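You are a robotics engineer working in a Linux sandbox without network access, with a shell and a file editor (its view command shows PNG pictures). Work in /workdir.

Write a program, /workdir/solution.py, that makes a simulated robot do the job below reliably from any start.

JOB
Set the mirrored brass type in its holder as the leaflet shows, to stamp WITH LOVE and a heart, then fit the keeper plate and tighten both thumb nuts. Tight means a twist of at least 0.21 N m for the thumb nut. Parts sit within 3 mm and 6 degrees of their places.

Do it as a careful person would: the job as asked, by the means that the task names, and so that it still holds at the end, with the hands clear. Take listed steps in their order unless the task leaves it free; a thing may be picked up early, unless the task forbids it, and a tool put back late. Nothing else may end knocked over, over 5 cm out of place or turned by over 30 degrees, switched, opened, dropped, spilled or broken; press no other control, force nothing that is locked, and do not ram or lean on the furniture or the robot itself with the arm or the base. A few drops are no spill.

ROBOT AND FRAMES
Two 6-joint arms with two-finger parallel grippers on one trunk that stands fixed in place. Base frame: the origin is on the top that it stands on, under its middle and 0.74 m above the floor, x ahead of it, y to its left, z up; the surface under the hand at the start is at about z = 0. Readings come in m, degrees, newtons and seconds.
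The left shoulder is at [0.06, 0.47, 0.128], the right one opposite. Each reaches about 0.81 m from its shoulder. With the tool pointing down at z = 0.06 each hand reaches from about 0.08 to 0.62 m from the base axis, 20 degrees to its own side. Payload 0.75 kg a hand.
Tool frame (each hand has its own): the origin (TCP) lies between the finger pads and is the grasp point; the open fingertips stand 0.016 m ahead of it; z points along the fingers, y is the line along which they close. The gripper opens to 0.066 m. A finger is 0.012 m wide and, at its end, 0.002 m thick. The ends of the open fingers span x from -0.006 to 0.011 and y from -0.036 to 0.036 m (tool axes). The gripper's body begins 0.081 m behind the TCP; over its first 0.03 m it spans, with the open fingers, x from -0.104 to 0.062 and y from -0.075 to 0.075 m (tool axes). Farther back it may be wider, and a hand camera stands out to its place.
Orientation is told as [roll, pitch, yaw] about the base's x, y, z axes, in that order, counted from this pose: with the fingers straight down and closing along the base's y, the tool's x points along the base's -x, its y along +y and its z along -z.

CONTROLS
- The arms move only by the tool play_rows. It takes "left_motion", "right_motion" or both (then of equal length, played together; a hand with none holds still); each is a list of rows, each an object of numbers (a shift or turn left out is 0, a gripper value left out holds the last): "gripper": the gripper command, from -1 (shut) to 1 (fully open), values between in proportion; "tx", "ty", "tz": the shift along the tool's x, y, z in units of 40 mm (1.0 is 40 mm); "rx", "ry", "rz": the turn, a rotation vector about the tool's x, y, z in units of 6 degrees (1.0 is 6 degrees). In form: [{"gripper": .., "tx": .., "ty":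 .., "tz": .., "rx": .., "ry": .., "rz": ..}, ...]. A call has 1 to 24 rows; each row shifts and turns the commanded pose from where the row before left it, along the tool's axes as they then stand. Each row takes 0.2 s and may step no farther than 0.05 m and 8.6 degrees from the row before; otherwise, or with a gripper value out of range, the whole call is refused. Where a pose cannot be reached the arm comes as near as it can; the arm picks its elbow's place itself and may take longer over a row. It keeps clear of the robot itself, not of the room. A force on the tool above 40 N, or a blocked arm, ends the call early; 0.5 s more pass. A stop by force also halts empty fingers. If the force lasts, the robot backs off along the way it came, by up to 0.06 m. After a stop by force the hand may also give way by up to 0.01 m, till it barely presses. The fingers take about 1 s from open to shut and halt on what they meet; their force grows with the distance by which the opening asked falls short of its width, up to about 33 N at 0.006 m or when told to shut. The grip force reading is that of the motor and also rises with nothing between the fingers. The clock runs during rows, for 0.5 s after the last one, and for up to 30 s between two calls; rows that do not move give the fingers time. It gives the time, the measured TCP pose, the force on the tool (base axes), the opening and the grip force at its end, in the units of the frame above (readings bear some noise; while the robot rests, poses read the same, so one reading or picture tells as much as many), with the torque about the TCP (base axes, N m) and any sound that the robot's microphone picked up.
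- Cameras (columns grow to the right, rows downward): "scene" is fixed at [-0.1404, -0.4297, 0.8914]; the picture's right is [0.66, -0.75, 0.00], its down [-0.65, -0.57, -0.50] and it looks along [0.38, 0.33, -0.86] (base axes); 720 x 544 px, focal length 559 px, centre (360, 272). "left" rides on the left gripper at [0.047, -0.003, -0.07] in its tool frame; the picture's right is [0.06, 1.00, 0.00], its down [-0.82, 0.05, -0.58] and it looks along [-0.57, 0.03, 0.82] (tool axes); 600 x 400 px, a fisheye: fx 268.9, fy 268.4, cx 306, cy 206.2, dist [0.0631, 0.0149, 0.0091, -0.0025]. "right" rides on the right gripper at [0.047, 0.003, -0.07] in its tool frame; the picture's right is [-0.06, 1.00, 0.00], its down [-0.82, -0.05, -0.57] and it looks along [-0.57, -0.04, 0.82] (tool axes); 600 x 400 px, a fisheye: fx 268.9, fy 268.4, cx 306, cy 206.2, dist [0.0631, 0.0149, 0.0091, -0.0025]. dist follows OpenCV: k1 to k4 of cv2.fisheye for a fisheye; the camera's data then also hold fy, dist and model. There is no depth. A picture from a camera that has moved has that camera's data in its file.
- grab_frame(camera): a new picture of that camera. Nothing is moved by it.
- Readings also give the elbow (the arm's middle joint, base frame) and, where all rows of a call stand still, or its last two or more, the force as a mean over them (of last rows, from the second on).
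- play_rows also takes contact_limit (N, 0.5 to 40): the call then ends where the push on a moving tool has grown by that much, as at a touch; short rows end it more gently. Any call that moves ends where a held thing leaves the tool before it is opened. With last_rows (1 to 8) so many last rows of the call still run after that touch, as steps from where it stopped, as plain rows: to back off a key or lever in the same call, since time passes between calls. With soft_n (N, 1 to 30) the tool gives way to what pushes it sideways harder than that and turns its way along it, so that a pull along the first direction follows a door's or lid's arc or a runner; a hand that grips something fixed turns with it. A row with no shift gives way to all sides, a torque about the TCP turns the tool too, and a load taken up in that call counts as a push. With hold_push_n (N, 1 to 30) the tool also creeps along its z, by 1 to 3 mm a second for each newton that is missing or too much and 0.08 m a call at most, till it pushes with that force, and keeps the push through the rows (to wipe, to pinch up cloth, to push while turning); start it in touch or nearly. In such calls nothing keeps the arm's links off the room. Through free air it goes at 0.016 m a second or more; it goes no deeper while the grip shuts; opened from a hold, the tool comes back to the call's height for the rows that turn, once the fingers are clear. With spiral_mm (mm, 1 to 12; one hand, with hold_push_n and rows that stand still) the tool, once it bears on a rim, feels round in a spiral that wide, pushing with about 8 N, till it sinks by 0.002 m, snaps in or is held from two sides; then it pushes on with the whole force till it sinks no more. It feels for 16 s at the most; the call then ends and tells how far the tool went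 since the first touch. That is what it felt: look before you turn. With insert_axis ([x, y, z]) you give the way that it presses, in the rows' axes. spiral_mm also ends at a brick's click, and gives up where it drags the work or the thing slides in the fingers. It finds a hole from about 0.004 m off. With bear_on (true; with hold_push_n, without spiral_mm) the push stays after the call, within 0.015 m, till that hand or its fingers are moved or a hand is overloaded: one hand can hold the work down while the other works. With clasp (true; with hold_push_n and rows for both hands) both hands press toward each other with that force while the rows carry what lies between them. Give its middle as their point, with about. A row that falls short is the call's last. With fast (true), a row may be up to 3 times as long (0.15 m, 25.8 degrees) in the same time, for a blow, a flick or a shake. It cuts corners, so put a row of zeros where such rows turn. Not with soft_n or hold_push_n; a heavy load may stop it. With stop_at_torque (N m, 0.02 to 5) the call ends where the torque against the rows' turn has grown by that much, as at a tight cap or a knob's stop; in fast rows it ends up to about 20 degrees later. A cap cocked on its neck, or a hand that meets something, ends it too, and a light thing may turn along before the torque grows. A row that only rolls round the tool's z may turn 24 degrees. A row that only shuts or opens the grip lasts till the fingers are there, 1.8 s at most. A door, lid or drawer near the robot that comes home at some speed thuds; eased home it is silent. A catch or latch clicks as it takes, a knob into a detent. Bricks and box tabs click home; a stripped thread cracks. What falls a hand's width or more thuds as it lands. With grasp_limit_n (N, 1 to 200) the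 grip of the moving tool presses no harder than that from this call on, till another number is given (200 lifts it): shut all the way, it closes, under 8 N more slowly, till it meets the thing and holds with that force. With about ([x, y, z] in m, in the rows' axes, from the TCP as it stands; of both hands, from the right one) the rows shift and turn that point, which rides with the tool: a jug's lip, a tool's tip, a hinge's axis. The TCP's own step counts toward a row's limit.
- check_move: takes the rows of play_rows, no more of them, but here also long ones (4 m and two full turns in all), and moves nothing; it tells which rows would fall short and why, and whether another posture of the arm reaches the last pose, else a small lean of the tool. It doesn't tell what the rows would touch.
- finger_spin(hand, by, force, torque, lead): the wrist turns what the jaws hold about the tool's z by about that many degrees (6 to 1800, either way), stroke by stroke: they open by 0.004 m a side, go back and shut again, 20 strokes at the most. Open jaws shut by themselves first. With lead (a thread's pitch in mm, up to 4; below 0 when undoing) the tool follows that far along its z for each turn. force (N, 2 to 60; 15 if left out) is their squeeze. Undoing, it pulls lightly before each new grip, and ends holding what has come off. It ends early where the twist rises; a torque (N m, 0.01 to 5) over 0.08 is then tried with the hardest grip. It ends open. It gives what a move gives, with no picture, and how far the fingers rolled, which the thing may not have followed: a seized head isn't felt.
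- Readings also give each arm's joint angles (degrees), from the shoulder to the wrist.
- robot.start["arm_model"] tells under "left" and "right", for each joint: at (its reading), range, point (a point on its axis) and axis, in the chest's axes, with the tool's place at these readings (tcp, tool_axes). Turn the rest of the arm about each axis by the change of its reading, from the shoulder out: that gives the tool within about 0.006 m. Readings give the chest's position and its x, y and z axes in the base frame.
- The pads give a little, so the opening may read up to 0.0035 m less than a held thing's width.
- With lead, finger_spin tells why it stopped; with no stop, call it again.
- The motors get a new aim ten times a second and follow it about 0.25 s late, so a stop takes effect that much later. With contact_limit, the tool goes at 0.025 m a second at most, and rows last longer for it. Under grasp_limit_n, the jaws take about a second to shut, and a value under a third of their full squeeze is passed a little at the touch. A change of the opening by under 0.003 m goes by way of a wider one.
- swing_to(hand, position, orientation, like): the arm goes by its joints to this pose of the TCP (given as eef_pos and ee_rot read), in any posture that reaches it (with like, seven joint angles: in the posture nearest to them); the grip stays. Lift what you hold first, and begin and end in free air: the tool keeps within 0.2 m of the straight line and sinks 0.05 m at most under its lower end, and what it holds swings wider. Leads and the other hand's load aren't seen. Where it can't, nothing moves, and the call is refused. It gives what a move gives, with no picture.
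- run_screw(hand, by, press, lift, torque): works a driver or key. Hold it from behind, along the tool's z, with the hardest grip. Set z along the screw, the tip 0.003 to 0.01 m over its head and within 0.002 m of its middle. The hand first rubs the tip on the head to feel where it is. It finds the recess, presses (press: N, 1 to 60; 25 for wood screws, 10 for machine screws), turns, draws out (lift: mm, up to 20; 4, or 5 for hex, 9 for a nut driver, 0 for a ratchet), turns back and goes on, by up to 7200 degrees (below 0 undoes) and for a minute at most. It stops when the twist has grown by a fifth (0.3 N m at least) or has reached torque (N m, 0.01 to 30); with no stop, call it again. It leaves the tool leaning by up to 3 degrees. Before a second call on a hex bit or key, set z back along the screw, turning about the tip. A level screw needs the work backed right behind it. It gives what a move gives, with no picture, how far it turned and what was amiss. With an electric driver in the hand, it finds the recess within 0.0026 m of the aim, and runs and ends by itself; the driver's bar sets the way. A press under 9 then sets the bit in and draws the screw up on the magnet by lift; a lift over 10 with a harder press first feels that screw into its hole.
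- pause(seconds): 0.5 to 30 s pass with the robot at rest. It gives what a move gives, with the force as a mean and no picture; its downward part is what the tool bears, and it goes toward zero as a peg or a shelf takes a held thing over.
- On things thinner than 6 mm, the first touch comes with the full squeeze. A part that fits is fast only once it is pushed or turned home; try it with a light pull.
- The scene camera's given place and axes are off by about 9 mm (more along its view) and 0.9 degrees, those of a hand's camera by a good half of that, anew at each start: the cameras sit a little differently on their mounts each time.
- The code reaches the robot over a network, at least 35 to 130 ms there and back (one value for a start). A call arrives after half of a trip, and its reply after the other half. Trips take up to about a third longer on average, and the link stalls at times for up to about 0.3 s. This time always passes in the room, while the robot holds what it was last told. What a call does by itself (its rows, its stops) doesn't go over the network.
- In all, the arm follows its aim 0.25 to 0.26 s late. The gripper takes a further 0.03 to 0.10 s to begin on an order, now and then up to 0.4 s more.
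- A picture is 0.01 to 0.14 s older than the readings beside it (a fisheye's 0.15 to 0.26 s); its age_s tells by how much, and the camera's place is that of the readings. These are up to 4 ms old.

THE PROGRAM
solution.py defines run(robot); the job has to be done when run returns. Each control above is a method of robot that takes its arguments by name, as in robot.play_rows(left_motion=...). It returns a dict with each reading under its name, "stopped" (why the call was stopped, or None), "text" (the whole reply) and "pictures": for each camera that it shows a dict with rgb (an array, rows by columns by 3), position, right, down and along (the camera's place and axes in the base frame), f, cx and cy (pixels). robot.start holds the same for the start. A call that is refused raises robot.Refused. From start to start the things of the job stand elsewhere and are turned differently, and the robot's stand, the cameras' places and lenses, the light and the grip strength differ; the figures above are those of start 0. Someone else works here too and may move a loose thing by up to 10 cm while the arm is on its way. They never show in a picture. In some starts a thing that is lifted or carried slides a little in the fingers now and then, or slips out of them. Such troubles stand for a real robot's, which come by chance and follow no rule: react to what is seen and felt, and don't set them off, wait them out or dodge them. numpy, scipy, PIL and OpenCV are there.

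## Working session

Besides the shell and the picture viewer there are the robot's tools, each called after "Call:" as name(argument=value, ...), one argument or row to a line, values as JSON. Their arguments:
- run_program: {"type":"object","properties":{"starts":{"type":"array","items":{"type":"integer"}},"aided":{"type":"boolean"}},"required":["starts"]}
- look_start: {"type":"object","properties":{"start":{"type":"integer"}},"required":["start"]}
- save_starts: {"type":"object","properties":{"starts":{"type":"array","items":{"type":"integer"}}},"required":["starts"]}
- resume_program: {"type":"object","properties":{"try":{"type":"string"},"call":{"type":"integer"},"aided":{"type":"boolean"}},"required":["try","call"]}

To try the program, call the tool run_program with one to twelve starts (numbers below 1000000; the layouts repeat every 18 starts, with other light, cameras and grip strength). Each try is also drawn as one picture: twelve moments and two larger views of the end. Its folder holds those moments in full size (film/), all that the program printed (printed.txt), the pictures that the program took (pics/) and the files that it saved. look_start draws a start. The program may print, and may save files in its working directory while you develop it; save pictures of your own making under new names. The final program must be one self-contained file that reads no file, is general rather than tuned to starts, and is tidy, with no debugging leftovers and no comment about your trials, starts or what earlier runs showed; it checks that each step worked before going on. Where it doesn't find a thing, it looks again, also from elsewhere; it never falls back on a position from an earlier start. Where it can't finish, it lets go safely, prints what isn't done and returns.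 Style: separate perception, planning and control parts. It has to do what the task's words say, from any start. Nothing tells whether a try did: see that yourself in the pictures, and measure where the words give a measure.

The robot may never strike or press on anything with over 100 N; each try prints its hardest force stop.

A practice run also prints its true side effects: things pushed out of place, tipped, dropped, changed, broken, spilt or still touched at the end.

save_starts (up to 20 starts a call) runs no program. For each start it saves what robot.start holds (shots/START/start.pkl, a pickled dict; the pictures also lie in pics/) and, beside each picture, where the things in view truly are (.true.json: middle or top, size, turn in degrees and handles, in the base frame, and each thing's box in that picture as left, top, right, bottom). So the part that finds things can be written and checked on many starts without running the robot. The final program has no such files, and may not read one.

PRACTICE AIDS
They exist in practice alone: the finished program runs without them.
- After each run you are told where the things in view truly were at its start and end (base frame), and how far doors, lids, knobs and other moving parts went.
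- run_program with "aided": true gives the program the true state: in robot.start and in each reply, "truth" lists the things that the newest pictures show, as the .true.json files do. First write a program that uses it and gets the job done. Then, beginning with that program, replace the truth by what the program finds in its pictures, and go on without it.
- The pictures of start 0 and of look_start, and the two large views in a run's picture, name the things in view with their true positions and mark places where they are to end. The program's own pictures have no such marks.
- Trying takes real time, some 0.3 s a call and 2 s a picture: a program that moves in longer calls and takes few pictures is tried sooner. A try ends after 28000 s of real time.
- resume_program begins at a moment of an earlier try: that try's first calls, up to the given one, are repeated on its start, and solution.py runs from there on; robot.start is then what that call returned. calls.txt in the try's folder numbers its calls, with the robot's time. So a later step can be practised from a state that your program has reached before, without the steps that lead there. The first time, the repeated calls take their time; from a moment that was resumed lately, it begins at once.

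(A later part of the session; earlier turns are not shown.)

```bash
cd /workdir; sed -n 200,400p src/e_things.py; cat src/f_world.py
```

```text
    if not views:
        return None, 0.0
    others = [other for other in others if length(other.middle - seed) < 90 * MM]
    places = ground_grid((-12 * MM, 13 * MM), (-12 * MM, 13 * MM), 0, 2 * MM).reshape(-1, 3) + seed
    places[:, 2] = ground(places)
    origin = places[len(places) // 2]
    guesses = [(shape, pose(rot_z(yaw * DEG), origin) @ rest)
               for shape in (LETTER, BLANK) for kind, rest in enumerate(rest_poses(shape))
               for yaw in range(0, 360 if kind > 1 else 180, 15)]
    scores = sum(cover_scores(view, guesses, places - origin, others) for view in views)
    best, found, shares = scores.max(1), [], []
    for index in np.argsort(-best):
        shape, where = guesses[index]
        if len(found) == 5 or found and best[index] < 0.7 * best.max():
            break
        where = shift(*places[scores[index].argmax()] - origin) @ where
        if not any(b.shape is shape and alike(b.pose, where) for b in found):
            found.append(Thing(shape, where))
            shares.append(fit_block(views, found[-1], (5, 2.5), trust_about(where, ON_TABLE)))
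    fitted = [(block.shape, block.pose) for block in found]
    areas = np.mean([cover_scores(view, fitted, np.zeros((1, 3)), others) for view in views], 0)[:, 0]
    choice = np.argmax(areas * (np.array(shares) + 0.5) * [1 - 0.15 * (b.pose[2, 2] < -0.9) for b in found])
    found[choice].views = views
    return found[choice], float(areas[choice])


def find_blocks(pictures, area, ground, known):
    """Finds the blocks in an area (ranges of x and y) that are not among the known ones."""
    grid = ground_grid(*area, 0, 4 * MM)
    grid[..., 2] = ground(grid) + 9 * MM
    votes, count = 0, 0
    for picture in pictures:
        pixels = picture.project(grid)
        shown = picture.shows(pixels)
        votes = votes + (brass_vote(picture.sample(pixels)) > 0) * shown
        count = count + shown
    votes = cv2.blur((votes / (count + 0.2)).astype(np.float32), (2, 2))
    seeds = list(grid[votes > 0.5][np.argsort(-votes[votes > 0.5])])
    blocks = []
    while seeds:
        seed = seeds.pop(0)
        if any(box_distance(apply(inverse(b.pose), seed), b.shape.boxes).min() < 6 * MM for b in known + blocks):
            continue
        block, size = search_block(pictures, seed, ground, known + blocks)
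        if size > 60:
            blocks.append(block)
        seeds = [s for s in seeds if length(s - seed) > 10 * MM]
    return blocks


def nut_edges(picture, where):
    """The edges of a nut that a picture shows: points on the nut, their pixels and their normals."""
    eye = apply(inverse(where), picture.camera[:3, 3])
    grazing = math.acos(min(NUT_RADIUS / length(eye[:2]), 1))
    flanks = [(heading(eye) + side * grazing, NUT_RADIUS, z * MM, 0) for side in (1, -1) for z in (5, 7, 9, 11)]
    angle, radius, height, facing = np.vstack([NUT_RIMS, flanks]).T
    spokes = np.column_stack([np.cos(angle), np.sin(angle), 0 * angle])
    points = radius[:, None] * spokes + height[:, None] * UP
    sights = unit(eye - points)
    passing = points + sights * (np.maximum(COLLAR_TOP - height, 0) / (np.abs(sights[:, 2]) + 1e-9))[:, None]
    on_side = ((sights * spokes).sum(1) > 0.1) & (radius > NUT_BORE) & (length(passing[:, :2]) > 0.99 * NUT_RADIUS)
    on_face = facing * sights[:, 2] > 0.1
    points -= 0.5 * MM * spokes * (on_side & on_face)[:, None]  # the inner edge of a chamfer shows best
    seen = np.where(facing == 0, np.abs(sights[:, 2]) < 0.85, on_side | on_face)
    points, tangents = points[seen], np.where(facing[:, None] == 0, UP, cross(UP, spokes))[seen]
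    pixels = picture.project(apply(where, points))
    along = unit(picture.project(apply(where, points + 1e-4 * tangents)) - pixels)
    return points, pixels, along[:, ::-1] * [-1, 1]


def nut_scores(picture, where, offsets):
    """How much a picture speaks for a nut at a pose, shifted by each offset."""
    _, pixels, normals = nut_edges(picture, where)
    pixels = pixels + (picture.project(where[:3, 3] + offsets) - picture.project(where[:3, 3]))[:, None]
    wanted = np.column_stack([normals[:, 0] ** 2 - normals[:, 1] ** 2, 2 * normals[:, 0] * normals[:, 1]])
    found = cv2.remap(picture.grain, pixels.astype(np.float32), None, cv2.INTER_LINEAR)
    return (((found * wanted).sum(-1) - LEVEL) * picture.shows(pixels)).sum(1) / 50

LEVEL=0.2
def fit_nut(pictures, guesses, offsets, trust, frame=None):
    """Fits the likeliest of some poses, shifted by any offset; gives the best fit and its merit, about 1 if good."""
    def mark(where, reach):
        edges = [(picture, nut_edges(picture, where)) for picture in pictures]
        return [Marks(picture, *(part[picture.shows(parts[1])] for part in parts), reach, None)
                for picture, parts in edges]

    def scores(where, offsets):
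        return np.mean([nut_scores(picture, where, offsets) for picture in pictures], 0)

    rough, fits = np.array([scores(where, offsets) for where in guesses]), []
    for index in np.argsort(-rough.max(1))[:6]:
        where = shift(*offsets[rough[index].argmax()]) @ guesses[index]
        where, share = fit_edges(mark, where, (3.5, 2), trust_about(where, trust, frame))
        fits.append((scores(where, np.zeros((1, 3)))[0], share, where))
    score, share, where = max(fits, key=lambda fit: fit[0] + WS * fit[1])
    return where, score + share
WS=0.15


def square(half, cell):
    """Level offsets that fill a square."""
    return ground_grid(*[(-half, half + cell / 2)] * 2, 0, cell).reshape(-1, 3).astype(float)


def nut_rest(tilt, yaw):
    """The pose of a nut that leans so far toward a heading, on the ground with its middle over the origin."""
    turn = rot_z(yaw) @ rot_y(tilt)
    lowest = min(z * math.cos(tilt) - radius * math.sin(tilt) for radius, z in
                 ((COLLAR_RADIUS, 0), (13 * MM, COLLAR_TOP), (13 * MM, NUT.height)))
    return pose(turn, (*-turn[:2, 2] * NUT.height / 2, -lowest))


def flipped(where):
    """The pose of a nut that has been turned over in its place."""
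    return where @ pose(rot_x(180 * DEG), NUT.height * UP)


def search_nut(pictures, seed, ground):
    """The nut round a seed, however it lies, and the merit of its fit."""
    def fit(rests, centre, offsets, trust):
        places = centre + offsets
        places[:, 2] = ground(places)
        origin = places[len(places) // 2]
        return fit_nut(views, [shift(*origin) @ rest for rest in rests], places - origin, trust)

    views = best_views(pictures, seed, 4)
    if len(views) < 2:
        return None, 0.0
    where, _ = fit([nut_rest(tilt, yaw) for tilt in np.arange(0, 181, 18) * DEG
                    for yaw in np.linspace(0, 360 * DEG, 1 + round(17 * math.sin(tilt)), endpoint=False)],
                   seed, square(14 * MM, 2 * MM), LOOSELY)
    where, merit = fit_nut(views, [where, flipped(where)], np.arange(-3, 4)[:, None] * MM * where[:3, 2], LOOSELY)
    # On level ground it stands, lies on its rim or lies upside down.
    nut, tilt = Thing(NUT, where, "nut"), tilt_of(where[:3, 2])
    level = round(tilt / (90 * DEG)) * 90 * DEG
    if abs(tilt - level) < 8 * DEG:
        where, settled = fit([nut_rest(level, heading(where[:3, 2]))], nut.middle, square(2 * MM, 1 * MM), ON_TABLE)
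        nut.pose = where if settled > merit - 0.2 else nut.pose
    return nut, merit


def steel_vote(colours):
    """Positive on what is grey, but lighter than the keeper."""
    return np.minimum(grey_vote(colours), np.clip((colours.mean(-1) - 65) / 15, -1, 1))


def find_nuts(pictures, area, ground, taken):
    """The nuts in an area, the clearest first; taken(points) rules places out."""
    grid = ground_grid(*area, 0, 3 * MM)
    grid[..., 2] = np.maximum(ground(grid) + NUT.height, 15 * MM)
    radii = length(ground_grid((-21 * MM, 22 * MM), (-21 * MM, 22 * MM), 0, 3 * MM))
    disc, ring = radii < 11.5 * MM, (16 * MM < radii) & (radii < 22 * MM)
    scores = cv2.filter2D(vote_map(pictures, grid, steel_vote), -1, (disc / disc.sum() - ring / ring.sum()) / 2)
    scores[taken(grid - 6 * MM * UP)] = 0
    found = []
    for _ in range(6):
        best = np.unravel_index(scores.argmax(), scores.shape)
        if scores[best] < 0.25 or sum(merit > 1.7 for merit, _ in found) == 2:
            break
        nut, merit = search_nut(pictures, grid[best].astype(float), ground)
        log('   seed', grid[best] / MM, round(float(scores[best]), 2), round(merit, 2), nut and nut.middle / MM, nut and round(tilt_of(nut.pose[:3, 2]) / DEG))
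        if nut and scores[best] + merit > 1.2 and not taken(nut.middle[None])[0]:
            found.append((scores[best] + merit, nut))
            scores[length((grid - nut.middle)[..., :2]) < 24 * MM] = 0
        scores[length((grid - grid[best])[..., :2]) < 20 * MM] = 0
    return [nut for _, nut in sorted(found, key=lambda pair: -pair[0])]


def find_leaflet(pictures, board):
    """The pose of the leaflet, which stands behind the board, or None."""
    x, y, _ = board[:3, 3]
    grid = ground_grid((x + 0.05, x + 0.36), (y - 0.42, y + 0.42), 0, 5 * MM)
    _, foot = match_footprint(vote_map(pictures, grid, grey_vote), grid, [box(12, 210, 0, 1, x=12)],
                              np.arange(-15, 16, 2.5) * DEG, (0.1, 0.24), 12 * MM)
    views = [p for p in pictures if p.camera[0, 2] > -0.75 and p.camera[0, 3] > x - 0.2]
    where = foot @ LEAFLET_LEAN
    trust = trust_about(where, stiffness([15 * MM] * 2, 0.5 * MM, 0.2 * DEG, [3 * DEG] * 2))
    where, share = fit_shape(views, LEAFLET, where, (20, 10, 5, 3), trust)
    return where if share > 0.3 else None


# ======================================================================================
# Perception: what is where
# ======================================================================================

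TABLE = ((-0.06, 0.62), (-0.56, 0.56))
HOLDER_TRUST = stiffness(2 * MM, 0.7 * MM, 0.4 * MM, [0.15 * DEG] * 2, 1.5 * DEG)
PUSHED = stiffness([8 * MM] * 2, 0.5 * MM, [0.2 * DEG] * 2, 4 * DEG)
IN_FINGERS = stiffness(3 * MM, 0.5 * MM, 2 * MM, 3 * DEG, 7 * DEG, 2 * DEG)
PAD = shift(3.5 * MM, 0, 13 * MM)  # where the fingers hold a thing, in the tool frame


def slot_pose(index):
    """The place of a block of the row, in the holder's frame."""
    return shift(0, (index - (len(ROW) - 1) / 2) * PITCH, SLOT_FLOOR)


class World:
    """The things on the table, as far as they have been seen."""

    def __init__(self, poses, leaflet, feet):
        self.board, self.leaflet = poses["board"], leaflet
        self.holder = Thing(HOLDER, poses["holder"], "holder")
        self.keeper = Thing(KEEPER, poses["keeper"], "keeper")
        self.anchor = poses["holder"]  # the holder's pose as it was seen from many sides
        self.loose = []  # blocks and nuts that lie about
        self.row = []  # the blocks in the slot, from right to left
        self.fitted = []  # the keeper and the nuts, once they are on the holder
        self.travel = {}  # how far each nut on a stud has yet to run down
        self.tight = []  # the nuts that have been tightened
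        self.mirages = []  # what looked like a nut but was none
        self.fixtures = [(self.board, [BOARD] + RESTS), (leaflet, [box(20, 215, -10, 310, x=17)]),
                         (np.eye(4), POST_FOOT), (POST_LEAN, POST)]
        self.fixtures += [(shift(foot[0], foot[1], 0), ARM_FOOT) for foot in feet]

    @property
    def blocks(self):
        return [thing for thing in self.loose if thing.shape is not NUT]

    @property
    def nuts(self):
        return [thing for thing in self.loose if thing.shape is NUT]

    @property
    def holder_shape(self):
        return CLOSED_HOLDER if self.keeper in self.fitted else OPEN_HOLDER

    def solids(self, without=()):
        """Poses and boxes of everything that may be in the way."""
        things = dict.fromkeys([self.holder, self.keeper] + self.loose + self.row + self.fitted)
        return (self.fixtures + [(self.holder.pose, STUDS)]
                + [(t.pose, t.shape.solid) for t in things if t not in without])

    def ground(self, points):
        """Height of what lies under points: the table, the board, the holder's rails or slot, or the keeper."""
        height = np.zeros(points.shape[:-1])
        for where, top in ((self.board, BOARD[1]), (self.holder.pose, (22 * MM, 128 * MM, RAIL_TOP)),
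                           (self.holder.pose, (11 * MM, SLOT_HALF, SLOT_FLOOR)),
                           (self.keeper.pose, (21 * MM, 128 * MM, KEEPER.height))):
            local = apply(inverse(where), points)
            over = (np.abs(local[..., :2]) < top[:2]).all(-1)
            height = np.where(over, points[..., 2] - local[..., 2] + top[2], height)
        return height

    def taken(self, points):
        """Which points lie in grey things or behind the leaflet."""
        local = apply(inverse(self.leaflet), points)
        result = (local[..., 0] > -8 * MM) & (np.abs(local[..., 1]) < 0.225)
        things = self.nuts + self.mirages + (self.fitted[1:] if self.fitted else [self.holder, self.keeper])
        for where, boxes in self.fixtures[2:] + [(thing.pose, thing.shape.solid) for thing in things]:
            result |= box_distance(apply(inverse(where), points), np.array(boxes)).min(-1) < 11 * MM
        return result

    def forget(self, thing):
        for things in self.loose, self.row, self.fitted:
            if thing in things:
                things.remove(thing)

    def find_bars(self, pictures):
        """Finds the holder and the keeper anew, in case that they have been moved."""
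        where = find_bar(pictures, self.holder_shape, self.board, HOLDER_HEIGHTS, hints=[self.anchor])
        if where is None:
            raise Setback("the holder is not to be seen")
        self.anchor = where if where[:3, 0] @ self.anchor[:3, 0] > 0 else where @ pose(rot_z(180 * DEG))
        self.move_holder(self.anchor)
        if self.keeper not in self.fitted:
            found = find_bar(pictures, KEEPER, self.board, KEEPER_HEIGHTS, where, [self.keeper.pose])
            self.keeper.pose = self.keeper.pose if found is None else found

    def take_stock(self, pictures, area=TABLE):
        """Forgets what the pictures no longer show in an area and adds what is new there."""
        for thing in list(self.loose):
            views = best_views(pictures, thing.middle, 3)
            if views and all(low < v < high for v, (low, high) in zip(thing.middle, area)):
                if not self.refit(thing, views, (5, 2.5), 3 * MM):
                    self.loose.remove(thing)
        for block in find_blocks(pictures, area, self.ground, self.blocks + self.row):
            if not self.taken(block.middle[None])[0] or block.middle[0] < self.leaflet[0, 3] + 0.01:
                self.name_block(block, best_views(pictures, block.middle + 15 * MM * UP, 3))
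                self.loose.append(block)
        wanted = 2 - sum(thing.shape is NUT for thing in self.loose + self.fitted)
        for nut in find_nuts(pictures, area, self.ground, self.taken)[:wanted] if wanted > 0 else []:
            self.add_nut(nut)

    def add_nut(self, nut):
        """Notes a nut that has been seen, on a stud or lying about."""
        self.forget(nut)
        local = inverse(self.holder.pose) @ nut.pose
        on_stud = length(np.abs(local[:2, 3]) - (0, STUD_OFFSET)) < 4 * MM and tilt_of(local[:3, 2]) < 20 * DEG
        if on_stud and self.fitted:
            self.fitted.append(nut)
            self.travel[nut] = np.clip(local[2, 3] - KEEPER_TOP, 0, THREAD_LENGTH)
        else:
            self.loose.append(nut)

    def refit(self, thing, pictures, reaches, within):
        """Fits a loose thing anew; false if it is not seen within this distance of its place."""
        near = [t for t in self.loose if t is not thing and length(t.middle - thing.middle) < 60 * MM]
        views = [p.without([t for t in near if length(t.middle - p.camera[:3, 3])
                            < length(thing.middle - p.camera[:3, 3])]) for p in pictures]
        trial = copy.copy(thing)
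        if thing.shape is NUT:
            trial.pose, merit = fit_nut(views, [thing.pose], square(within, 1 * MM), ON_TABLE)
            seen = merit > 0.7
        else:
            seen = fit_block(views, trial, reaches, trust_about(thing.pose, ON_TABLE)) > 0.4
        if not seen or length(trial.middle - thing.middle) > within:
            return False
        thing.pose = trial.pose
        return True

    def name_block(self, block, pictures):
        """Reads the letter of a standing block; gives by how much it beats the next likeliest."""
        if not block.standing or not pictures:
            return 0.0
        if block.shape is BLANK:
            block.name = "blank"
            return 1.0
        readings = read_letter(pictures, block.pose)
        first, second = sorted(readings, key=lambda name: -readings[name][0])[:2]
        block.name = first if readings[first][0] > 0.6 else None
        block.pose = readings[first][1] if block.name else block.pose
        return (readings[first][0] - readings[second][0]) / (1.02 - readings[second][0]) if block.name else 0.0

    def examine(self, thing, picture):
        """Measures a loose thing from close by; false if it is not there."""
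        if thing is self.keeper:
            where, share = fit_shape([picture.without(self.loose)], KEEPER, thing.pose, (8, 4, 2), HOLDER_TRUST)
            thing.pose = where if share > 0.5 else thing.pose
            return share > 0.5
        if thing.shape is NUT:
            # From straight above, a nut tells which side is up, but hardly how it leans.
            guesses = [thing.pose] + [flipped(thing.pose)] * bool(abs(thing.pose[2, 2]) > 0.7)
            where, merit = fit_nut([picture], guesses, square(12 * MM, 1.5 * MM), ON_TABLE)
            log('   loose', round(merit, 2), round(tilt_of(thing.pose[:3, 2]) / DEG), round(tilt_of(where[:3, 2]) / DEG))
            seen = merit > (0.8 if thing.standing else 0.55)
            thing.pose = where if seen else thing.pose
            return seen
        name, thing.name = thing.name, None
        there = thing.standing and self.refit(thing, [picture], (9, 4, 2.5), 5 * MM)
        if not there or thing.shape is BLANK:
            others = [block for block in self.blocks + self.row if block is not thing]
            found, area = search_block([picture], thing.middle, self.ground, others)
            if area < 100:
                thing.name = name
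                return False
            if length(found.middle - thing.middle) < 9 * MM and thing.views:
                found, _ = search_block([picture] + thing.views, thing.middle, self.ground, others)
            thing.shape, thing.pose, thing.views = found.shape, found.pose, found.views
        thing.views = thing.views + [picture]
        lead = self.name_block(thing, [picture])
        thing.sure = lead > 0.5 or (thing.sure and thing.name == name)
        self.refit(thing, [picture], (3, 2), 5 * MM)
        return True

    def examine_keeper(self, pictures):
        """Measures the loose keeper in pictures that show both its ends; false if it is not there."""
        views = [picture.without(self.loose) for picture in pictures]
        where, share = max((fit_shape(views, KEEPER, self.keeper.pose @ shift(0, along * MM, 0), (12, 6, 3, 2), PUSHED)
                            for along in (0, 8, -8)), key=lambda fit: fit[1])
        log('  keeper seen', round(share, 2), step_between(self.keeper.pose, where)/([MM]*3+[DEG]*3))
        if share > 0.6 and length(apply(where, STUDS) - apply(self.keeper.pose, STUDS)).max() > 1.5 * MM:
            self.keeper.pose = where
        return share > 0.6

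    def examine_around(self, thing, picture):
        """Measures the blocks next to a thing."""
        for other in self.blocks:
            if other is not thing and length(other.middle - thing.middle) < 45 * MM:
                self.refit(other, [picture], (4, 2.5), 3 * MM)

    def move_holder(self, where):
        change = where @ inverse(self.holder.pose)
        self.holder.pose = where
        for thing in self.row + self.fitted:
            thing.pose = change @ thing.pose

    def examine_holder(self, picture, held=()):
        """Measures the holder from close by, also if it has been pushed a little; false if it is not there."""
        def fit(start):
            self.move_holder(start)
            view = picture.without([*self.row, *self.fitted[1:], *self.loose, *held])
            where, share = fit_shape([view.without(self.fitted)], HOLDER, start, (6, 3, 2), HOLDER_TRUST)
            return where, share, share + fit_shape([view], self.holder_shape, where, (3,), HOLDER_TRUST)[1]

        first, whole = self.anchor, picture.without([*self.row, *self.loose, *held])
        best = fit(first)
        for along in 0, 8 * MM, -8 * MM:
            pushed, _ = fit_shape([whole], self.holder_shape, first @ shift(0, along, 0), (20, 10, 5), PUSHED)
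            if length(apply(pushed, STUDS) - apply(best[0], STUDS)).max() > 2.5 * MM:
                trial = fit(pushed)
                if trial[1] > 0.4 and trial[2] > best[2] + 0.09:
                    self.anchor, best = trial[0], trial
        log('  holder', step_between(first, best[0])/([MM]*3+[DEG]*3), round(best[1], 2), 'PUSHED' * (self.anchor is not first), round(best[2], 2), 0)
        self.move_holder(best[0] if best[1] > 0.33 else first)
        return best[1] > 0.33

    def examine_row(self, picture, blocks):
        """Measures blocks in the slot by their letters; gives those that were not seen there."""
        def measure(block):
            for along in 0, -3 * MM, 3 * MM:
                upright = self.holder.pose @ shift(0, along, 0) @ self.seat(block)
                likeness, where = read_letter([picture], upright, (0,), [block.name])[block.name]
                trial = Thing(LETTER, where, block.name)
                if likeness > (0.8 if along else 0.7) and fit_glyph([picture], trial) > 0.5:
                    block.pose = trial.pose
                    return True
            return False

        return [block for block in blocks if block.shape is LETTER and not measure(block)]

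    def examine_nut(self, picture, nut):
        """Measures a nut on its stud; false if it is not seen to sit square there."""
        expected = self.on_stud(nut)
        where, merit = fit_nut([picture], [expected, flipped(expected)], square(4 * MM, 1 * MM), ON_TABLE)
        log('  nut', np.round([merit, where[2, 2]], 2), step_between(expected, where)[:3] / MM)
        seen = merit > 0.8 and where[2, 2] > 0
        nut.pose = where if seen else expected
        return seen

    def on_stud(self, nut):
        """The pose that a nut should have on its stud."""
        stud = math.copysign(STUD_OFFSET, self.seat(nut)[1, 3])
        return self.holder.pose @ shift(0, stud, KEEPER_TOP + max(self.travel[nut], 0))

    def run_down(self, nut, angle):
        """Notes that a nut has been turned clockwise by an angle."""
        before = max(self.travel[nut], 0)
        self.travel[nut] = min(self.travel[nut] - THREAD * angle / (360 * DEG), THREAD_LENGTH)
        nut.pose = nut.pose @ shift(0, 0, max(self.travel[nut], 0) - before)

    def seat(self, block):
        """The pose, in the holder's frame, of a block that stands on the floor of the slot."""
        local = inverse(self.holder.pose) @ block.pose
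        return pose(rot_z(heading(local[:3, 0])), (local[0, 3], local[1, 3], SLOT_FLOOR))


def examine_held(thing, picture):
    """Measures how a thing sits in the fingers; false if it is not seen there."""
    tool = picture.camera @ inverse(picture.eye.mount)
    trust = trust_about(thing.pose, IN_FINGERS, tool @ PAD)
    if thing.shape is KEEPER:
        # Only its far end is seen, which is too little to tell a small shift along its length.
        trust, fits = trust + stiffness(1, 0.03 * MM, 1, 1, 0.5 * DEG, 1), []
        for along, tip in itertools.product((0, -4, 4, -8, 8), (0, -3, 3)):
            start = thing.pose @ shift(0, along * MM, 0) @ pose(rot_x(tip * DEG))
            where, share = fit_shape([picture], KEEPER, start, (12, 6, 3, 2), trust)
            fits.append((share - 0.05 * (along != 0), where))
        share, where = max(fits, key=lambda fit: fit[0])
        thing.pose = where if share > 0.5 else thing.pose
        return share > 0.5
    if thing.shape is NUT:
        pad = tool @ PAD
        guesses = [pad @ pose(rot_y(angle * DEG)) @ inverse(pad) @ thing.pose for angle in (0, 14, -14, 28, -28)]
        offsets = np.arange(-8, 9)[:, None] * MM * tool[:3, 0]
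        where, merit = fit_nut([picture], guesses, offsets, IN_FINGERS + stiffness([1] * 3, [2 * DEG] * 3), pad)
        log('   nut held', round(merit, 2))
        thing.pose = where if merit > 0.7 else thing.pose
        return merit > 0.7
    for reaches in (7, 3, 2), (20, 12, 6, 3, 2):
        trial = copy.copy(thing)
        if fit_block([picture], trial, reaches, trust) > 0.5:
            thing.pose = trial.pose
            return True
    return False
```

```bash
cd /workdir; cat src/g_plan.py
```

```text
# ======================================================================================
# Planning
# ======================================================================================

TRAVEL = 70 * MM  # whatever moves across the table keeps above this height
FULL_OPENING = 66 * MM
MOST_LEAN = 53 * DEG
RELEASE = 7 * MM  # by this much the fingers open to let go


def finger_skin(opening):
    finger = FINGER + [0, opening / 2, 0]
    return np.vstack([finger, finger * [1, -1, 1]])


def lifted(tool, skin):
    """A tool pose raised till the hand and these points on it are at the height for travel."""
    lowest = min(apply(tool, skin)[:, 2].min(), (apply(tool, PALM[:, :3])[:, 2] - PALM[:, 3]).min())
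    return raised(tool, max(TRAVEL - lowest, 0))


class Room:
    """The solids among which the hands have to move."""

    def __init__(self, world, without=()):
        solids = [(inverse(where), corners) for where, boxes in world.solids(without) for corners in boxes]
        self.frames, self.boxes = (np.array(column) for column in zip(*solids))
        self.boxes[0, 1, 2] -= 3 * MM  # the fingertips may come close to the board and the table
        self.table = -3 * MM

    def distances(self, points, which=slice(None)):
        """Distance of each point (the last axis) from each of these solids."""
        frames, boxes = self.frames[which], self.boxes[which, :, :, None]
        local = frames[:, :3, :3] @ points.T + frames[:, :3, 3:]
        beyond = np.maximum(boxes[:, 0] - local, local - boxes[:, 1])
        return np.sqrt((np.maximum(beyond, 0) ** 2).sum(1)) + np.minimum(beyond.max(1), 0)

    def gap(self, points, radii=0.0):
        """Least distance of balls from the solids and the table, as far as it is small."""
        centre = points.mean(0, keepdims=True)
        near = self.distances(centre)[:, 0] < np.max(length(points - centre) + radii) + 20 * MM
        heights = points[None, :, 2] - self.table
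        return float((np.vstack([heights, self.distances(points, near)]) - radii).min())

    def ease(self, eye, tool, skin=None):
        """How freely an arm takes a pose: 1 is ample, 0 is touching or at the limit of a joint."""
        joints = eye.joints(tool)
        ease = min(eye.linkage.margin(joints) / (8 * DEG), 1)
        if ease > 0 and skin is not None:
            ease = min(ease, self.gap(apply(tool, skin)) / (5 * MM))
        if ease > 0:
            shoulder, elbow, wrist = apply(eye.base, eye.linkage.chain(joints + eye.offsets)[1][1:4])
            share = np.linspace(0, 1, 7)[:, None]
            palm, upper_arm = apply(tool, PALM[:, :3]), shoulder + share * (elbow - shoulder)
            gap = min(self.gap(palm, PALM[:, 3]), self.gap(wrist + share * (elbow - wrist), 35 * MM))
            # The robot keeps the hand well away from its own upper arm.
            own_gap = (length(palm - upper_arm[:, None]) - PALM[:, 3]).min() - 55 * MM
            ease = min(ease, gap / (14 * MM), own_gap / (75 * MM))
        return ease

    def access(self, eye, tool, skin=None, load=()):
        """The same for a pose to which the hand comes down from above."""
        ease = self.ease(eye, tool, skin)
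        if ease > 0:
            ease = min(ease, self.ease(eye, lifted(tool, np.vstack([FINGER[:8], *load]))))
        return ease


class Grip:
    """A way to hold a thing: the tool's pose in the frame of the thing, and the width held.

    Only a square grip serves to put the thing in its place on the holder.
    """

    def __init__(self, thing, tool, width, square, cost):
        self.thing, self.tool, self.width, self.square, self.cost = thing, tool, width, square, cost

    @property
    def load(self):
        """The corners of the thing in the tool frame."""
        return apply(inverse(self.tool), self.thing.shape.corners().reshape(-1, 3))


def pinch(point, closing, approach):
    """The tool pose that has its pads at a point."""
    return pose(np.column_stack([cross(closing, approach), closing, approach]), point) @ inverse(PAD)


def block_grips(block, where):
    height = block.shape.height
    for axis, sign, angle in itertools.product(range(3), (1, -1), range(-180, 180, 10)):
        closing = sign * np.eye(3)[axis]
        if abs(where[2, axis]) > 0.4 or (axis == 0 and where[2, 2] < -0.5):
            continue
        approach = rotation(closing * angle * DEG) @ ((0, 0, -1) if axis < 2 else (1, 0, 0))
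        lean = tilt_of(-where[:3, :3] @ approach)
        if lean > MOST_LEAN:
            continue
        width = (2 * SHANK_HALF, 2 * BLOCK_HALF, block.shape.solid[-1, 1, 2])[axis]
        point = UP * (height - 7 * MM if axis < 2 and where[2, 2] > -0.5 else width / 2)
        for rise in (0, 4 * MM) if abs(where[2, 2]) < 0.5 else (0,):
            yield Grip(block, pinch(point + rise * where[2, :3], closing, approach), width,
                       axis == angle == rise == 0, lean / DEG / 50 + (axis == 2) + rise / (4 * MM))


def nut_grips(nut, where):
    flat = abs(where[2, 2]) > math.cos(7 * DEG)
    level = heading(cross(UP, where[2, :3]))
    for yaw, angle in itertools.product(range(0, 360, 15), range(-180, 180, 20 if flat else 10)):
        closing = rot_z(level + yaw * DEG)[:, 0]
        approach = rotation(closing * angle * DEG) @ -UP
        lean, slope = tilt_of(-where[:3, :3] @ approach), abs(where[2, :3] @ closing)
        if lean < MOST_LEAN and slope < 0.45:
            for rise in 0, 3 * MM:
                yield Grip(nut, pinch(7 * MM * UP + 1.5 * MM * approach + rise * where[2, :3], closing, approach),
                           2 * NUT_RADIUS, flat and angle == rise == 0, lean / DEG / 50 + rise / (3 * MM) + 2 * slope)


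def keeper_grips(keeper, _):
    for sign in 1, -1:
        yield Grip(keeper, pinch(1.5 * MM * UP, np.array([sign, 0.0, 0.0]), -UP), 42 * MM, True, 0)


def grips_of(thing, where):
    return {NUT: nut_grips, KEEPER: keeper_grips}.get(thing.shape, block_grips)(thing, where)


class Move:
    """A hand takes a thing with a grip, coming down with this opening."""

    def __init__(self, hand, grip, opening, ease):
        self.hand, self.grip, self.opening, self.ease = hand, grip, opening, ease


class Planner:
    """Finds how a thing gets to one of its goals, if need be by way of rests on the table.

    At a rest the thing may be stood up, gripped anew or taken over by the other hand.
    """

    # Pairs of the number of rests and the least ease, in the order in which they are tried.
    LEVELS = (0, 0.9), (0, 0.55), (1, 0.9), (1, 0.55), (0, 0.3), (1, 0.3), (2, 0.55), (2, 0.3), (1, 0.1), (2, 0.1)

    def __init__(self, world, hands, thing, goals, without=()):
        self.world, self.hands, self.thing, self.goals = world, hands, thing, goals
        self.room = Room(world, [thing, *without])
        self.known = {}

    def remember(self, key, work):
            self.known[key] = work()

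    @staticmethod
    def promise(hand, tool):
        """1 for a tool pose that is new, less for one at which the hand has failed before."""
        failures = sum(length(step_between(tool, old) / ([8 * MM] * 3 + [15 * DEG] * 3)) < 1 for old in hand.failed)
        return 1 / (1 + failures) ** 2

    def take(self, hand, grip, where):
        """The Move with the opening that suits best."""
        tool, best = where @ grip.tool, Move(hand, grip, grip.width, -1.0)
        limit = self.room.access(hand.eye, tool) * self.promise(hand, tool)
        for spare, worth in (16 * MM, 1.0), (10 * MM, 0.85), (6 * MM, 0.5):
            if min(limit, worth) > max(best.ease, 0):
                opening = min(grip.width + spare, FULL_OPENING)
                ease = min(limit, worth, self.room.gap(apply(tool, finger_skin(opening))) / (4 * MM))
                best = Move(hand, grip, opening, ease) if ease > best.ease else best
        return best

    def moves(self, where, square):
        """The ways to take the thing from a pose, the most natural first."""
        def cost(move):
            joints = move.hand.eye.joints(where @ move.grip.tool)
            return move.grip.cost + 0.1 * abs(joints[5]) - 0.3 * min(joints[2], 1.3) - 2 * move.ease

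        grips = [grip for grip in grips_of(self.thing, where) if grip.square or not square]
        moves = [self.take(hand, grip, where) for hand in self.hands for grip in grips]
        return sorted((move for move in moves if move.ease > 0), key=cost)

    def rests(self):
        """Poses on free spots near the goal: first those that stand, then those that lie."""
        spots = ground_grid((0.12, 0.44), (-0.36, 0.37), 0, 15 * MM).reshape(-1, 3).astype(float)
        spots[:, 2] = self.world.ground(spots)
        edge = np.abs(apply(inverse(self.world.board), spots)[:, :2]) - BOARD[1, :2]
        free = self.room.distances(spots + 12 * MM * UP)[1:].min(0)
        keep = (np.abs(edge.max(1)) > 22 * MM) & (free > 26 * MM)
        spots, free = spots[keep], free[keep]
        merit = 4 * np.minimum(free, 50 * MM) - length(spots - self.goals[0][:3, 3])
        chosen = []
        for spot in spots[np.argsort(-merit)]:
            if len(chosen) < 14 and all(length(spot - other) > 55 * MM for other in chosen):
                chosen.append(spot)
        nut = self.thing.shape is NUT
        lying = [nut_rest(90 * DEG, 0)] if nut else rest_poses(self.thing.shape)[2:]
        kinds = [np.eye(4)] + [rest @ pose(rot_z(spin * DEG)) for spin in range(0, 360, 30 if nut else 180)
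                               for rest in lying]
        return [[pose(rot_z(yaw * DEG), spot) @ kind for spot in chosen for yaw in range(0, 360, 30)]
                for kind in kinds]

    def destination(self, hand, grip, rests, need):
        """Where a hand brings what it holds, with so many rests yet to come; None if nowhere."""
        def access(where, skin):
            return self.remember((id(hand), grip, where.tobytes()), lambda: self.room.access(
                hand.eye, where @ grip.tool, skin, grip.load) * self.promise(hand, where @ grip.tool))

        if rests == 0:
            goals = [goal for goal in self.goals if grip.square and access(goal, None) >= need]
            return min(goals, key=lambda goal: abs(hand.eye.joints(goal @ grip.tool)[5]), default=None)
        skin, tried = finger_skin(grip.width + RELEASE), 0
        for kind in self.remember("rests", self.rests)[:1 if rests == 1 else None]:
            tool = kind[0] @ grip.tool
            if tilt_of(-tool[:3, 2]) < MOST_LEAN + 3 * DEG and abs(tool[2, 1]) < 0.3:
                for where in kind:
                    if access(where, skin) >= need:
                        if self.first_move(where, rests - 1, need):
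                            return where
                        tried += 1
                        if rests > 1 and tried > 8:
                            return None
        return None

    def first_move(self, where, rests, need):
        def search():
            moves = self.remember((where.tobytes(), rests == 0), lambda: self.moves(where, rests == 0))
            return next((move for move in moves if move.ease >= need
                         and self.destination(move.hand, move.grip, rests, need) is not None), None)
        return self.remember((where.tobytes(), rests, need), search)

    def plan(self, least_rests=0):
        """The Move with which the thing's way begins, or None."""
        moves = (self.first_move(self.thing.pose, *level) for level in self.LEVELS if level[0] >= least_rests)
        return next((move for move in moves if move), None)

    def place(self, hand, grip, least_rests=0):
        """Where a hand puts down what it holds, and whether that is the goal."""
        for rests, need in self.LEVELS:
            where = self.destination(hand, grip, rests, need) if rests >= least_rests else None
            if where is not None:
                return where, rests == 0
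        return None, False

    def refuge(self, hand, grip, origin):
        """Where a hand can put away what it holds: where it came from, or else on a free spot."""
        skin = finger_skin(grip.width + RELEASE)
        places = [origin] + ([] if self.thing.shape is KEEPER else sum(self.rests(), []))
        eases = ((self.room.access(hand.eye, where @ grip.tool, skin, grip.load)
                  * self.promise(hand, where @ grip.tool), where) for where in places)
        return next((where for ease, where in eases if ease > 0.3), origin)

    def renew(self, move, tool):
        """The Move that comes nearest to a planned tool pose now that the thing has been measured."""
        grips = [grip for grip in grips_of(self.thing, self.thing.pose) if grip.square or not move.grip.square]
        misses = [length(step_between(tool, self.thing.pose @ grip.tool) / ([15 * MM] * 3 + [20 * DEG] * 3))
                  for grip in grips]
        moves = [(self.take(move.hand, grip, self.thing.pose), miss) for grip, miss in zip(grips, misses) if miss < 1]
        moves = [(new, miss) for new, miss in moves if new.ease > 0.5 * move.ease]
        return max(moves, key=lambda pair: pair[0].ease - pair[1], default=[None])[0]


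def eased(first, goals):
    """Joint goals with a last step that slows down, so that the arm does not overshoot."""
    while True:
        before, last = ([first] + goals)[-2:]
        if np.abs(last - before)[:3].max() < 1.2 * DEG and np.abs(last - before).max() < 3 * DEG:
            return goals
        goals = goals[:-1] + [before + 0.6 * (last - before), last]


def divided(first, last, distance, angle):
    """Poses along a straight line, at most so far apart."""
    change = step_between(first, last)
    count = math.ceil(max(length(change[:3]) / distance, length(change[3:]) / angle, 1))
    return [first @ step_pose(change * k / count) for k in range(1, count + 1)]


def sweep(eye, stops, skin, pace=1.0):
    """Joint goals that lead evenly through these joint angles and keep the height for travel."""
    goals = []
    for first, last in zip(stops, stops[1:]):
        distance = length(eye.tool(last)[:3, 3] - eye.tool(first)[:3, 3])
        count = math.ceil(max(distance / (40 * MM), np.abs(last - first).sum() / (22 * DEG), 0.5) / pace)
        goals += [eye.joints(lifted(eye.tool(first + (last - first) * k / count), skin))
                  for k in range(1, count + 1)]
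    return eased(stops[0], goals)


def plan_route(room, hand, target, skin, pace):
    """Joint goals to a target; where the direct way is tight, by way of open ground."""
    eye, first, last = hand.eye, hand.joints, hand.eye.joints(target)
    ways = [[]]
    for x, y in (0.25, 0.24), (0.24, 0.10), (0.29, 0.36):
        hub = eye.joints(tool_pose((x, hand.side * y, 0.13)))
        early, late = np.append(hub[:5], first[5]), np.append(hub[:5], last[5])
        ways += [[early], [late], [early, late]]
    ample = min(room.ease(eye, hand.tool, skin), room.ease(eye, target, skin), 0.9) - 0.1
    best = -np.inf, None
    for way in ways:
        goals = sweep(eye, [first, *way, last], skin, pace)
        ease = min(room.ease(eye, eye.tool(goal), skin) for goal in goals)
        best = (ease, goals) if ease > best[0] else best
        if ease >= ample:
            break
    if best[0] < min(ample, 0):
        raise Setback(f"there is no free way for the {hand.name} arm")
    return best[1]


def plan_views(room, hands, point, count, distance=0.2):
    """Pairs of a hand and a tool pose that show a point from as many sides as may be."""
    options, skin = [], finger_skin(FULL_OPENING)
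    for hand, yaw, pitch in itertools.product(hands, range(0, 360, 30), (10, -15, 30)):
        tool = tool_pose((0, 0, 0), yaw * DEG, pitch * DEG)
        camera = tool @ hand.eye.mount
        sight = camera[:3, :3] @ unit(np.array([0, -0.25, 1]))
        tool = lifted(shift(*(point - distance * sight - camera[:3, 3])) @ tool, skin)
        ease = room.ease(hand.eye, tool, skin)
        if ease > 0.5:
            options.append((ease - sight[2] + hand.side * np.sign(point[1]), sight, hand, tool))
    chosen = []
    while options and len(chosen) < count:
        merits = [merit - 3 * sum((sight @ other[1]) ** 8 for other in chosen) for merit, sight, _, _ in options]
        chosen.append(options.pop(int(np.argmax(merits))))
    return [option[2:] for option in chosen]


def over_nut(eye, where, wrist):
    """The tool pose from which the fingers turn a nut, with the wrist at an angle."""
    tool = where @ pose(TOOL_DOWN, 20 * MM * UP)
    return tool @ pose(rot_z(wrist - eye.joints(tool)[5]))


def plan_strokes(room, hands, where):
    """The hand that best turns a nut, and the angles of its wrist at both ends of a stroke."""
    options, skin, angles = [], finger_skin(2 * NUT_RADIUS + 14 * MM), np.arange(-165, 166, 15) * DEG
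    for hand in hands:
        tools = [over_nut(hand.eye, where, angle) for angle in angles]
        eases = [room.access(hand.eye, tool, skin) * Planner.promise(hand, tool) for tool in tools]
        bent = min(hand.eye.joints(tools[0])[2], 1.3)
        for first, last in itertools.combinations(range(len(angles)), 2):
            ease = min(eases[first:last + 1])
            if last - first in (6, 9, 12, 15) and ease > 0:
                merit = min(ease, 0.7) + 0.1 * bent + 0.01 * (last - first) - 0.001 * abs(angles[first] + angles[last])
                options.append((merit, hand, angles[first], angles[last]))
    if not options:
        raise Setback("no hand can turn the nut")
    return max(options, key=lambda option: option[0])[1:]
```

```bash
cd /workdir; cat src/m_control.py src/p_job.py
```

```text
# ======================================================================================
# Control: the arms
# ======================================================================================

class Rig:
    """The robot with its latest readings and its two hands."""

    def __init__(self, robot):
        self.robot, self.readings = robot, robot.start
        self.hands = [Hand(self, "left", 1), Hand(self, "right", -1)]

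    def call(self, control, **arguments):
        try:
            reply = getattr(self.robot, control)(**arguments)
        except self.robot.Refused as refusal:
            raise Setback(f"{control} was refused: {refusal}") from refusal
        if "left_eef_pos" in reply:
            self.readings = reply
        return reply


class Hand:
    """One arm, moved by true poses.

    Friction lets each joint stand still while its command crosses a dead band. The hand keeps
    track of how far the command lies from the middle of that band (the lead) and takes up the slack.
    """

    STILL = np.array([0.06, 0.08, 0.1, 0.1, 0.1, 0.1]) * DEG

    def __init__(self, rig, name, side):
        self.rig, self.name, self.side = rig, name, side
        self.linkage = Linkage(rig.readings, name)
        self.eye = Eye(self.linkage, rig.readings["pictures"][name], self.read_pose())
        self.lead = np.zeros(6)
        self.held = None  # the Grip on what the hand holds
        self.failed = []  # tool poses at which a grasp has failed

    def read(self, key):
        return self.rig.readings[f"{self.name}_{key}"]

    def read_pose(self):
        roll, pitch, yaw = np.array(self.read("ee_rot")) * DEG
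        return tool_pose(self.read("eef_pos"), yaw, pitch, roll)

    @property
    def joints(self):
        return self.linkage.solve(self.read_pose())

    @property
    def tool(self):
        return self.eye.tool(self.joints)

    @property
    def opening(self):
        return self.read("gripper_width")

    @property
    def twist(self):
        """The torque, friction included, with which the wrist rolls clockwise."""
        return float(-self.read_pose()[:3, 2] @ self.read("ft_torque"))

    @property
    def carried(self):
        """The pose of the thing that is held."""
        return self.tool @ inverse(self.held.tool)

    @property
    def skin(self):
        """Points on the fingers and on what they hold."""
        if self.held:
            return np.vstack([finger_skin(self.held.width), self.held.load])
        return finger_skin(FULL_OPENING)

    def look(self):
        data = self.rig.call("grab_frame", camera=self.name)["pictures"][self.name]
        picture = Picture(data["rgb"], self.eye, self.joints, self.opening)
        picture.cover_fingers()
        return picture

    def send(self, rows, **options):
        """Plays rows; false if the torque that was asked for has ended them."""
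        for start in range(0, len(rows), 24):
            before = self.joints
            reply = self.rig.call("play_rows", **{f"{self.name}_motion": rows[start:start + 24]}, **options)
            self.lead = self.lead + before - self.joints  # what the hand grips may have pulled the arm along
            if reply["stopped"]:
                self.lead = np.zeros(6)
                if "stop_at_torque" in options and "torque" in reply["stopped"]:
                    return False
                raise Setback(f"the {self.name} arm was stopped: {reply['stopped']}")
        return True

    def grip(self, opening):
        self.send([{"gripper": 2 * opening / FULL_OPENING - 1}])

    def roll(self, angle, step=24 * DEG, torque=None, rest=0):
        """Rolls the wrist alone, clockwise as seen from above; true if that torque has stopped it."""
        count = max(math.ceil(abs(angle) / step), 1)
        rows = [{"rz": float(angle / count / (6 * DEG))}] * count + [{}] * rest
        if not self.send(rows, **({"stop_at_torque": torque} if torque else {})):
            return True
        self.lead[5] = math.copysign(self.dead_band(self.joints)[1][5], angle)
        return False

    def dead_band(self, joints):
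        """Middle and half width of each joint's dead band; the shoulder's grows with the reach."""
        upper, fore, _ = self.linkage.links
        reach = upper * math.sin(joints[1]) + fore * math.sin(joints[1] + joints[2]) - 0.45
        return (np.array([0, -3.4 * reach, 0, 0, 0, 0]) * DEG,
                np.array([0.3, 0.58 + 1.3 * reach, 0.4, 0.12, 0.13, 0.27]) * DEG)

    def follow(self, goals, opening=None, touch=False, rest=0):
        """Leads the joints through a list of goals; with touch, something may hold them back."""
        first = self.joints
        at, side = first, np.zeros(6)
        commands = [first + self.dead_band(first)[0] + self.lead]
        for goal in goals:
            moves = np.abs(goal - at) > self.STILL
            side, at = np.where(moves, np.sign(goal - at), side), np.where(moves, goal, at)
            for joints in [first, goal] if len(commands) == 1 and len(goals) > 1 else [goal]:
                middle, band = self.dead_band(joints)
                commands.append(joints + middle + side * band)
        poses = [self.linkage.forward(command) for command in commands]
        poses[1:] = [part for a, b in zip(poses, poses[1:]) for part in divided(a, b, 0.13, 24 * DEG)]
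        steps = [step_between(a, b) / ([40 * MM] * 3 + [6 * DEG] * 3) for a, b in zip(poses, poses[1:])]
        rows = [dict(zip(("tx", "ty", "tz", "rx", "ry", "rz"), map(float, step))) for step in steps]
        if opening is not None:
            rows[0]["gripper"] = 2 * opening / FULL_OPENING - 1
        self.send(rows + [{}] * rest, fast=any(length(s[:3]) > 1.24 or length(s[3:]) > 1.42 for s in steps))
        middle, band = self.dead_band(self.joints)
        self.lead = commands[-1] - middle - self.joints
        if not touch:
            travel = np.abs(self.joints - first)
            driven = (side != 0) & (travel > self.STILL)
            surprise = np.where(driven, side * band, np.clip(self.lead, -band, band)) - self.lead
            self.lead += surprise * (1 if travel.max() > 12 * DEG or np.abs(surprise).max() > 0.9 * DEG else 0.5)

    def move(self, *targets, step=12 * MM, **options):
        """Goes through tool poses on straight lines."""
        poses = (self.tool,) + targets
        goals = [self.eye.joints(part) for a, b in zip(poses, poses[1:]) for part in divided(a, b, step, 8 * DEG)]
        self.follow(eased(self.joints, goals), **options)

    def carry(self, *targets, **options):
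        """The same with poses of the thing that is held."""
        self.move(*(target @ self.held.tool for target in targets), **options)

    def rise(self):
        """Goes straight up to the height for travel."""
        target = lifted(self.tool, self.skin)
        if target[2, 3] > self.tool[2, 3] + 5 * MM:
            self.move(target, step=15 * MM, rest=1)


# ======================================================================================
# The job
# ======================================================================================

def explore(rig):
    """Calibrates the arms and finds everything on the table, if need be from other heights too."""
    eyes = [hand.eye for hand in rig.hands]
    for lift in 0, 30 * MM, 15 * MM:
        for eye in eyes:
            eye.set(np.zeros(18))
        pictures = survey(rig, lift)
        poses = calibrate(eyes, pictures)
        leaflet = find_leaflet(pictures, poses["board"]) if poses else None
        if leaflet is not None:
            world = World(poses, leaflet, [apply(eye.base, eye.linkage.shoulder) for eye in eyes])
            world.take_stock(pictures)
            return world
    raise Setback("the board, the holder, the keeper and the leaflet were not all found")


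def turned(seat, angles):
    return [seat @ pose(rot_z(angle * DEG)) for angle in angles]


class Job(Fitter):
    """Decides step by step what is to be done next, and makes up for setbacks."""

    def __init__(self, rig, world):
        super().__init__(rig, world)
        self.missing = []  # things that have to be looked for
        self.surveys = 0

    def undone(self):
        world = self.world
        return ([f"set {name}" for name in ROW[len(world.row):]] + ["fit the keeper"] * (not world.fitted)
                + ["tighten a nut"] * (2 - len(world.tight)))

    def work(self):
        setbacks = 0
        for _ in range(160):
            if not self.undone() or setbacks > 35 or self.surveys > 5:
                return
            try:
                self.step()
            except Setback as setback:
                print(f"Setback: {setback}")
                log('SETBACK', setback)
                setbacks += 1
                self.missing += [setback.thing] if isinstance(setback, Missing) else []

    def step(self):
        world = self.world
        loose_nuts = [nut for nut in world.fitted[1:] if nut not in world.tight]
        if any(hand.held for hand in self.hands):
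            self.put_away()
        elif self.missing:
            self.search(self.missing.pop())
        elif len(world.row) < len(ROW):
            name = ROW[len(world.row)]
            seats = turned(slot_pose(len(world.row)), (0, 180) if name in SYMMETRIC else (0,))
            self.fetch(name, self.choose_block(name), seats, self.set_block)
        elif self.row_checks:
            self.row_checks -= 1
            self.even_row()
            self.row_checks = 0
        elif not world.fitted:
            self.find_keeper()
            self.fetch("keeper", world.keeper, turned(shift(0, 0, RAIL_TOP), (0, 180)), self.fit_keeper)
        elif loose_nuts:
            self.tighten(loose_nuts[0])
        elif len(world.nuts + world.fitted[1:]) < 2:
            self.look_over()
        else:
            self.fetch_nut(max(world.nuts[::-1], key=lambda nut: world.ground(nut.middle) > 12 * MM))

    def fetch_nut(self, nut):
        """Takes a nut toward the free stud, or the nearer one."""
        world = self.world
        if not nut.standing and not nut.sure:
            return self.inspect_nut(nut)
        side = -world.seat(world.fitted[1])[1, 3] if world.fitted[1:] else world.seat(nut)[1, 3]
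        stud = shift(0, math.copysign(STUD_OFFSET, side), STUD_TOP)
        self.fetch("nut", nut, turned(stud, range(0, 360, 30)), self.start_nut)

    def choose_block(self, name):
        """The block that is the one wanted, or else the one that most likely is."""
        def doubt(block):
            if block.name == name:
                return 0 if block.sure else 1
            if block.name is None:
                return 2 if block.standing else 3
            return 5 if block.sure else 4

        block = min(self.world.blocks[::-1], key=doubt, default=None)
        return block if block and doubt(block) < 5 else None

    def fetch(self, name, thing, seats, fit):
        """Takes a thing one stage nearer to one of its seats."""
        world = self.world
        if thing is None:
            return self.look_over()
        goals = [world.holder.pose @ seat for seat in seats]
        move = Planner(world, self.hands, thing, goals).plan()
        if not move:
            raise Missing(thing, "cannot be taken")
        old = thing.pose
        move = self.approach(move)
        log('approach', name, thing.name, thing.sure, bool(move), step_between(old, thing.pose)/([MM]*3+[DEG]*3))
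        if thing in world.blocks and thing.standing and not thing.sure:
            self.read_closely(thing)
        elif move and (thing.name == name or not thing.standing):
            self.pick(move)
            where, final = Planner(world, self.hands, thing, goals).place(move.hand, move.hand.held)
            if where is None:
                move.hand.failed.append(self.origin @ move.grip.tool)
                raise Setback(f"there is no place for the {name}")
            if final:
                fit(move.hand, inverse(world.holder.pose) @ where)
            else:
                self.put_down(move.hand, where)

    def read_closely(self, block):
        pictures = block.views[-1:] + self.look_at(block.middle + 15 * MM * UP, 2, 0.13)
        lead = self.world.name_block(block, pictures)
        log('read closely', block.name, lead)
        if block.name is None:
            raise Missing(block, "cannot be read")
        block.sure = True

    def put_away(self):
        for hand in self.hands:
            if hand.held and hand.held.thing in self.world.row:
                self.let_go(hand, hand.carried)
            elif hand.held:
                hand.rise()
                self.check_hold(hand)
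                planner = Planner(self.world, self.hands, hand.held.thing, [self.origin])
                self.put_down(hand, planner.refuge(hand, hand.held, self.origin))

    def search(self, thing):
        """Looks for a thing round the place where it was last known to be."""
        self.world.forget(thing)
        if thing in (self.world.holder, self.world.keeper):
            self.look_over()
        else:
            self.world.take_stock(self.look_at(thing.middle, 4, 0.22), around(thing.middle, 0.14))
            for found in self.world.loose:
                found.confirmed = length(found.middle - thing.middle) < 6 * MM
            if thing.shape is NUT and all(length(nut.middle - thing.middle) > 20 * MM for nut in self.world.nuts):
                self.world.mirages.append(thing)
        log('stock', [(t.name, np.round(t.middle * 1e3).astype(int).tolist(), round(tilt_of(t.pose[:3, 2]) / DEG)) for t in self.world.loose if length(t.middle - thing.middle) < 0.16])

    def look_over(self):
        self.surveys += 1
        for hand in self.hands:
            self.park(hand)
        pictures = survey(self.rig, self.surveys % 3 * 12 * MM)
        self.world.find_bars(pictures)
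        self.world.take_stock(pictures)
        log('survey', [(t.name, np.round(t.middle * 1e3).astype(int).tolist(), round(tilt_of(t.pose[:3, 2]) / DEG)) for t in self.world.loose])

    def leave(self):
        """Lets go of what is held and takes both hands clear."""
        for action in [self.put_away] * 2 + [functools.partial(self.park, hand) for hand in self.hands]:
            try:
                action()
            except Setback as setback:
                print(f"Setback: {setback}")


def run(robot):
    rig = Rig(robot)
    try:
        job = Job(rig, explore(rig))
    except Setback as setback:
        print(f"Nothing was done: {setback}")
        return
    job.work()
    job.leave()
    print("Not done: " + ", ".join(job.undone()) if job.undone() else "The job is done.")
```

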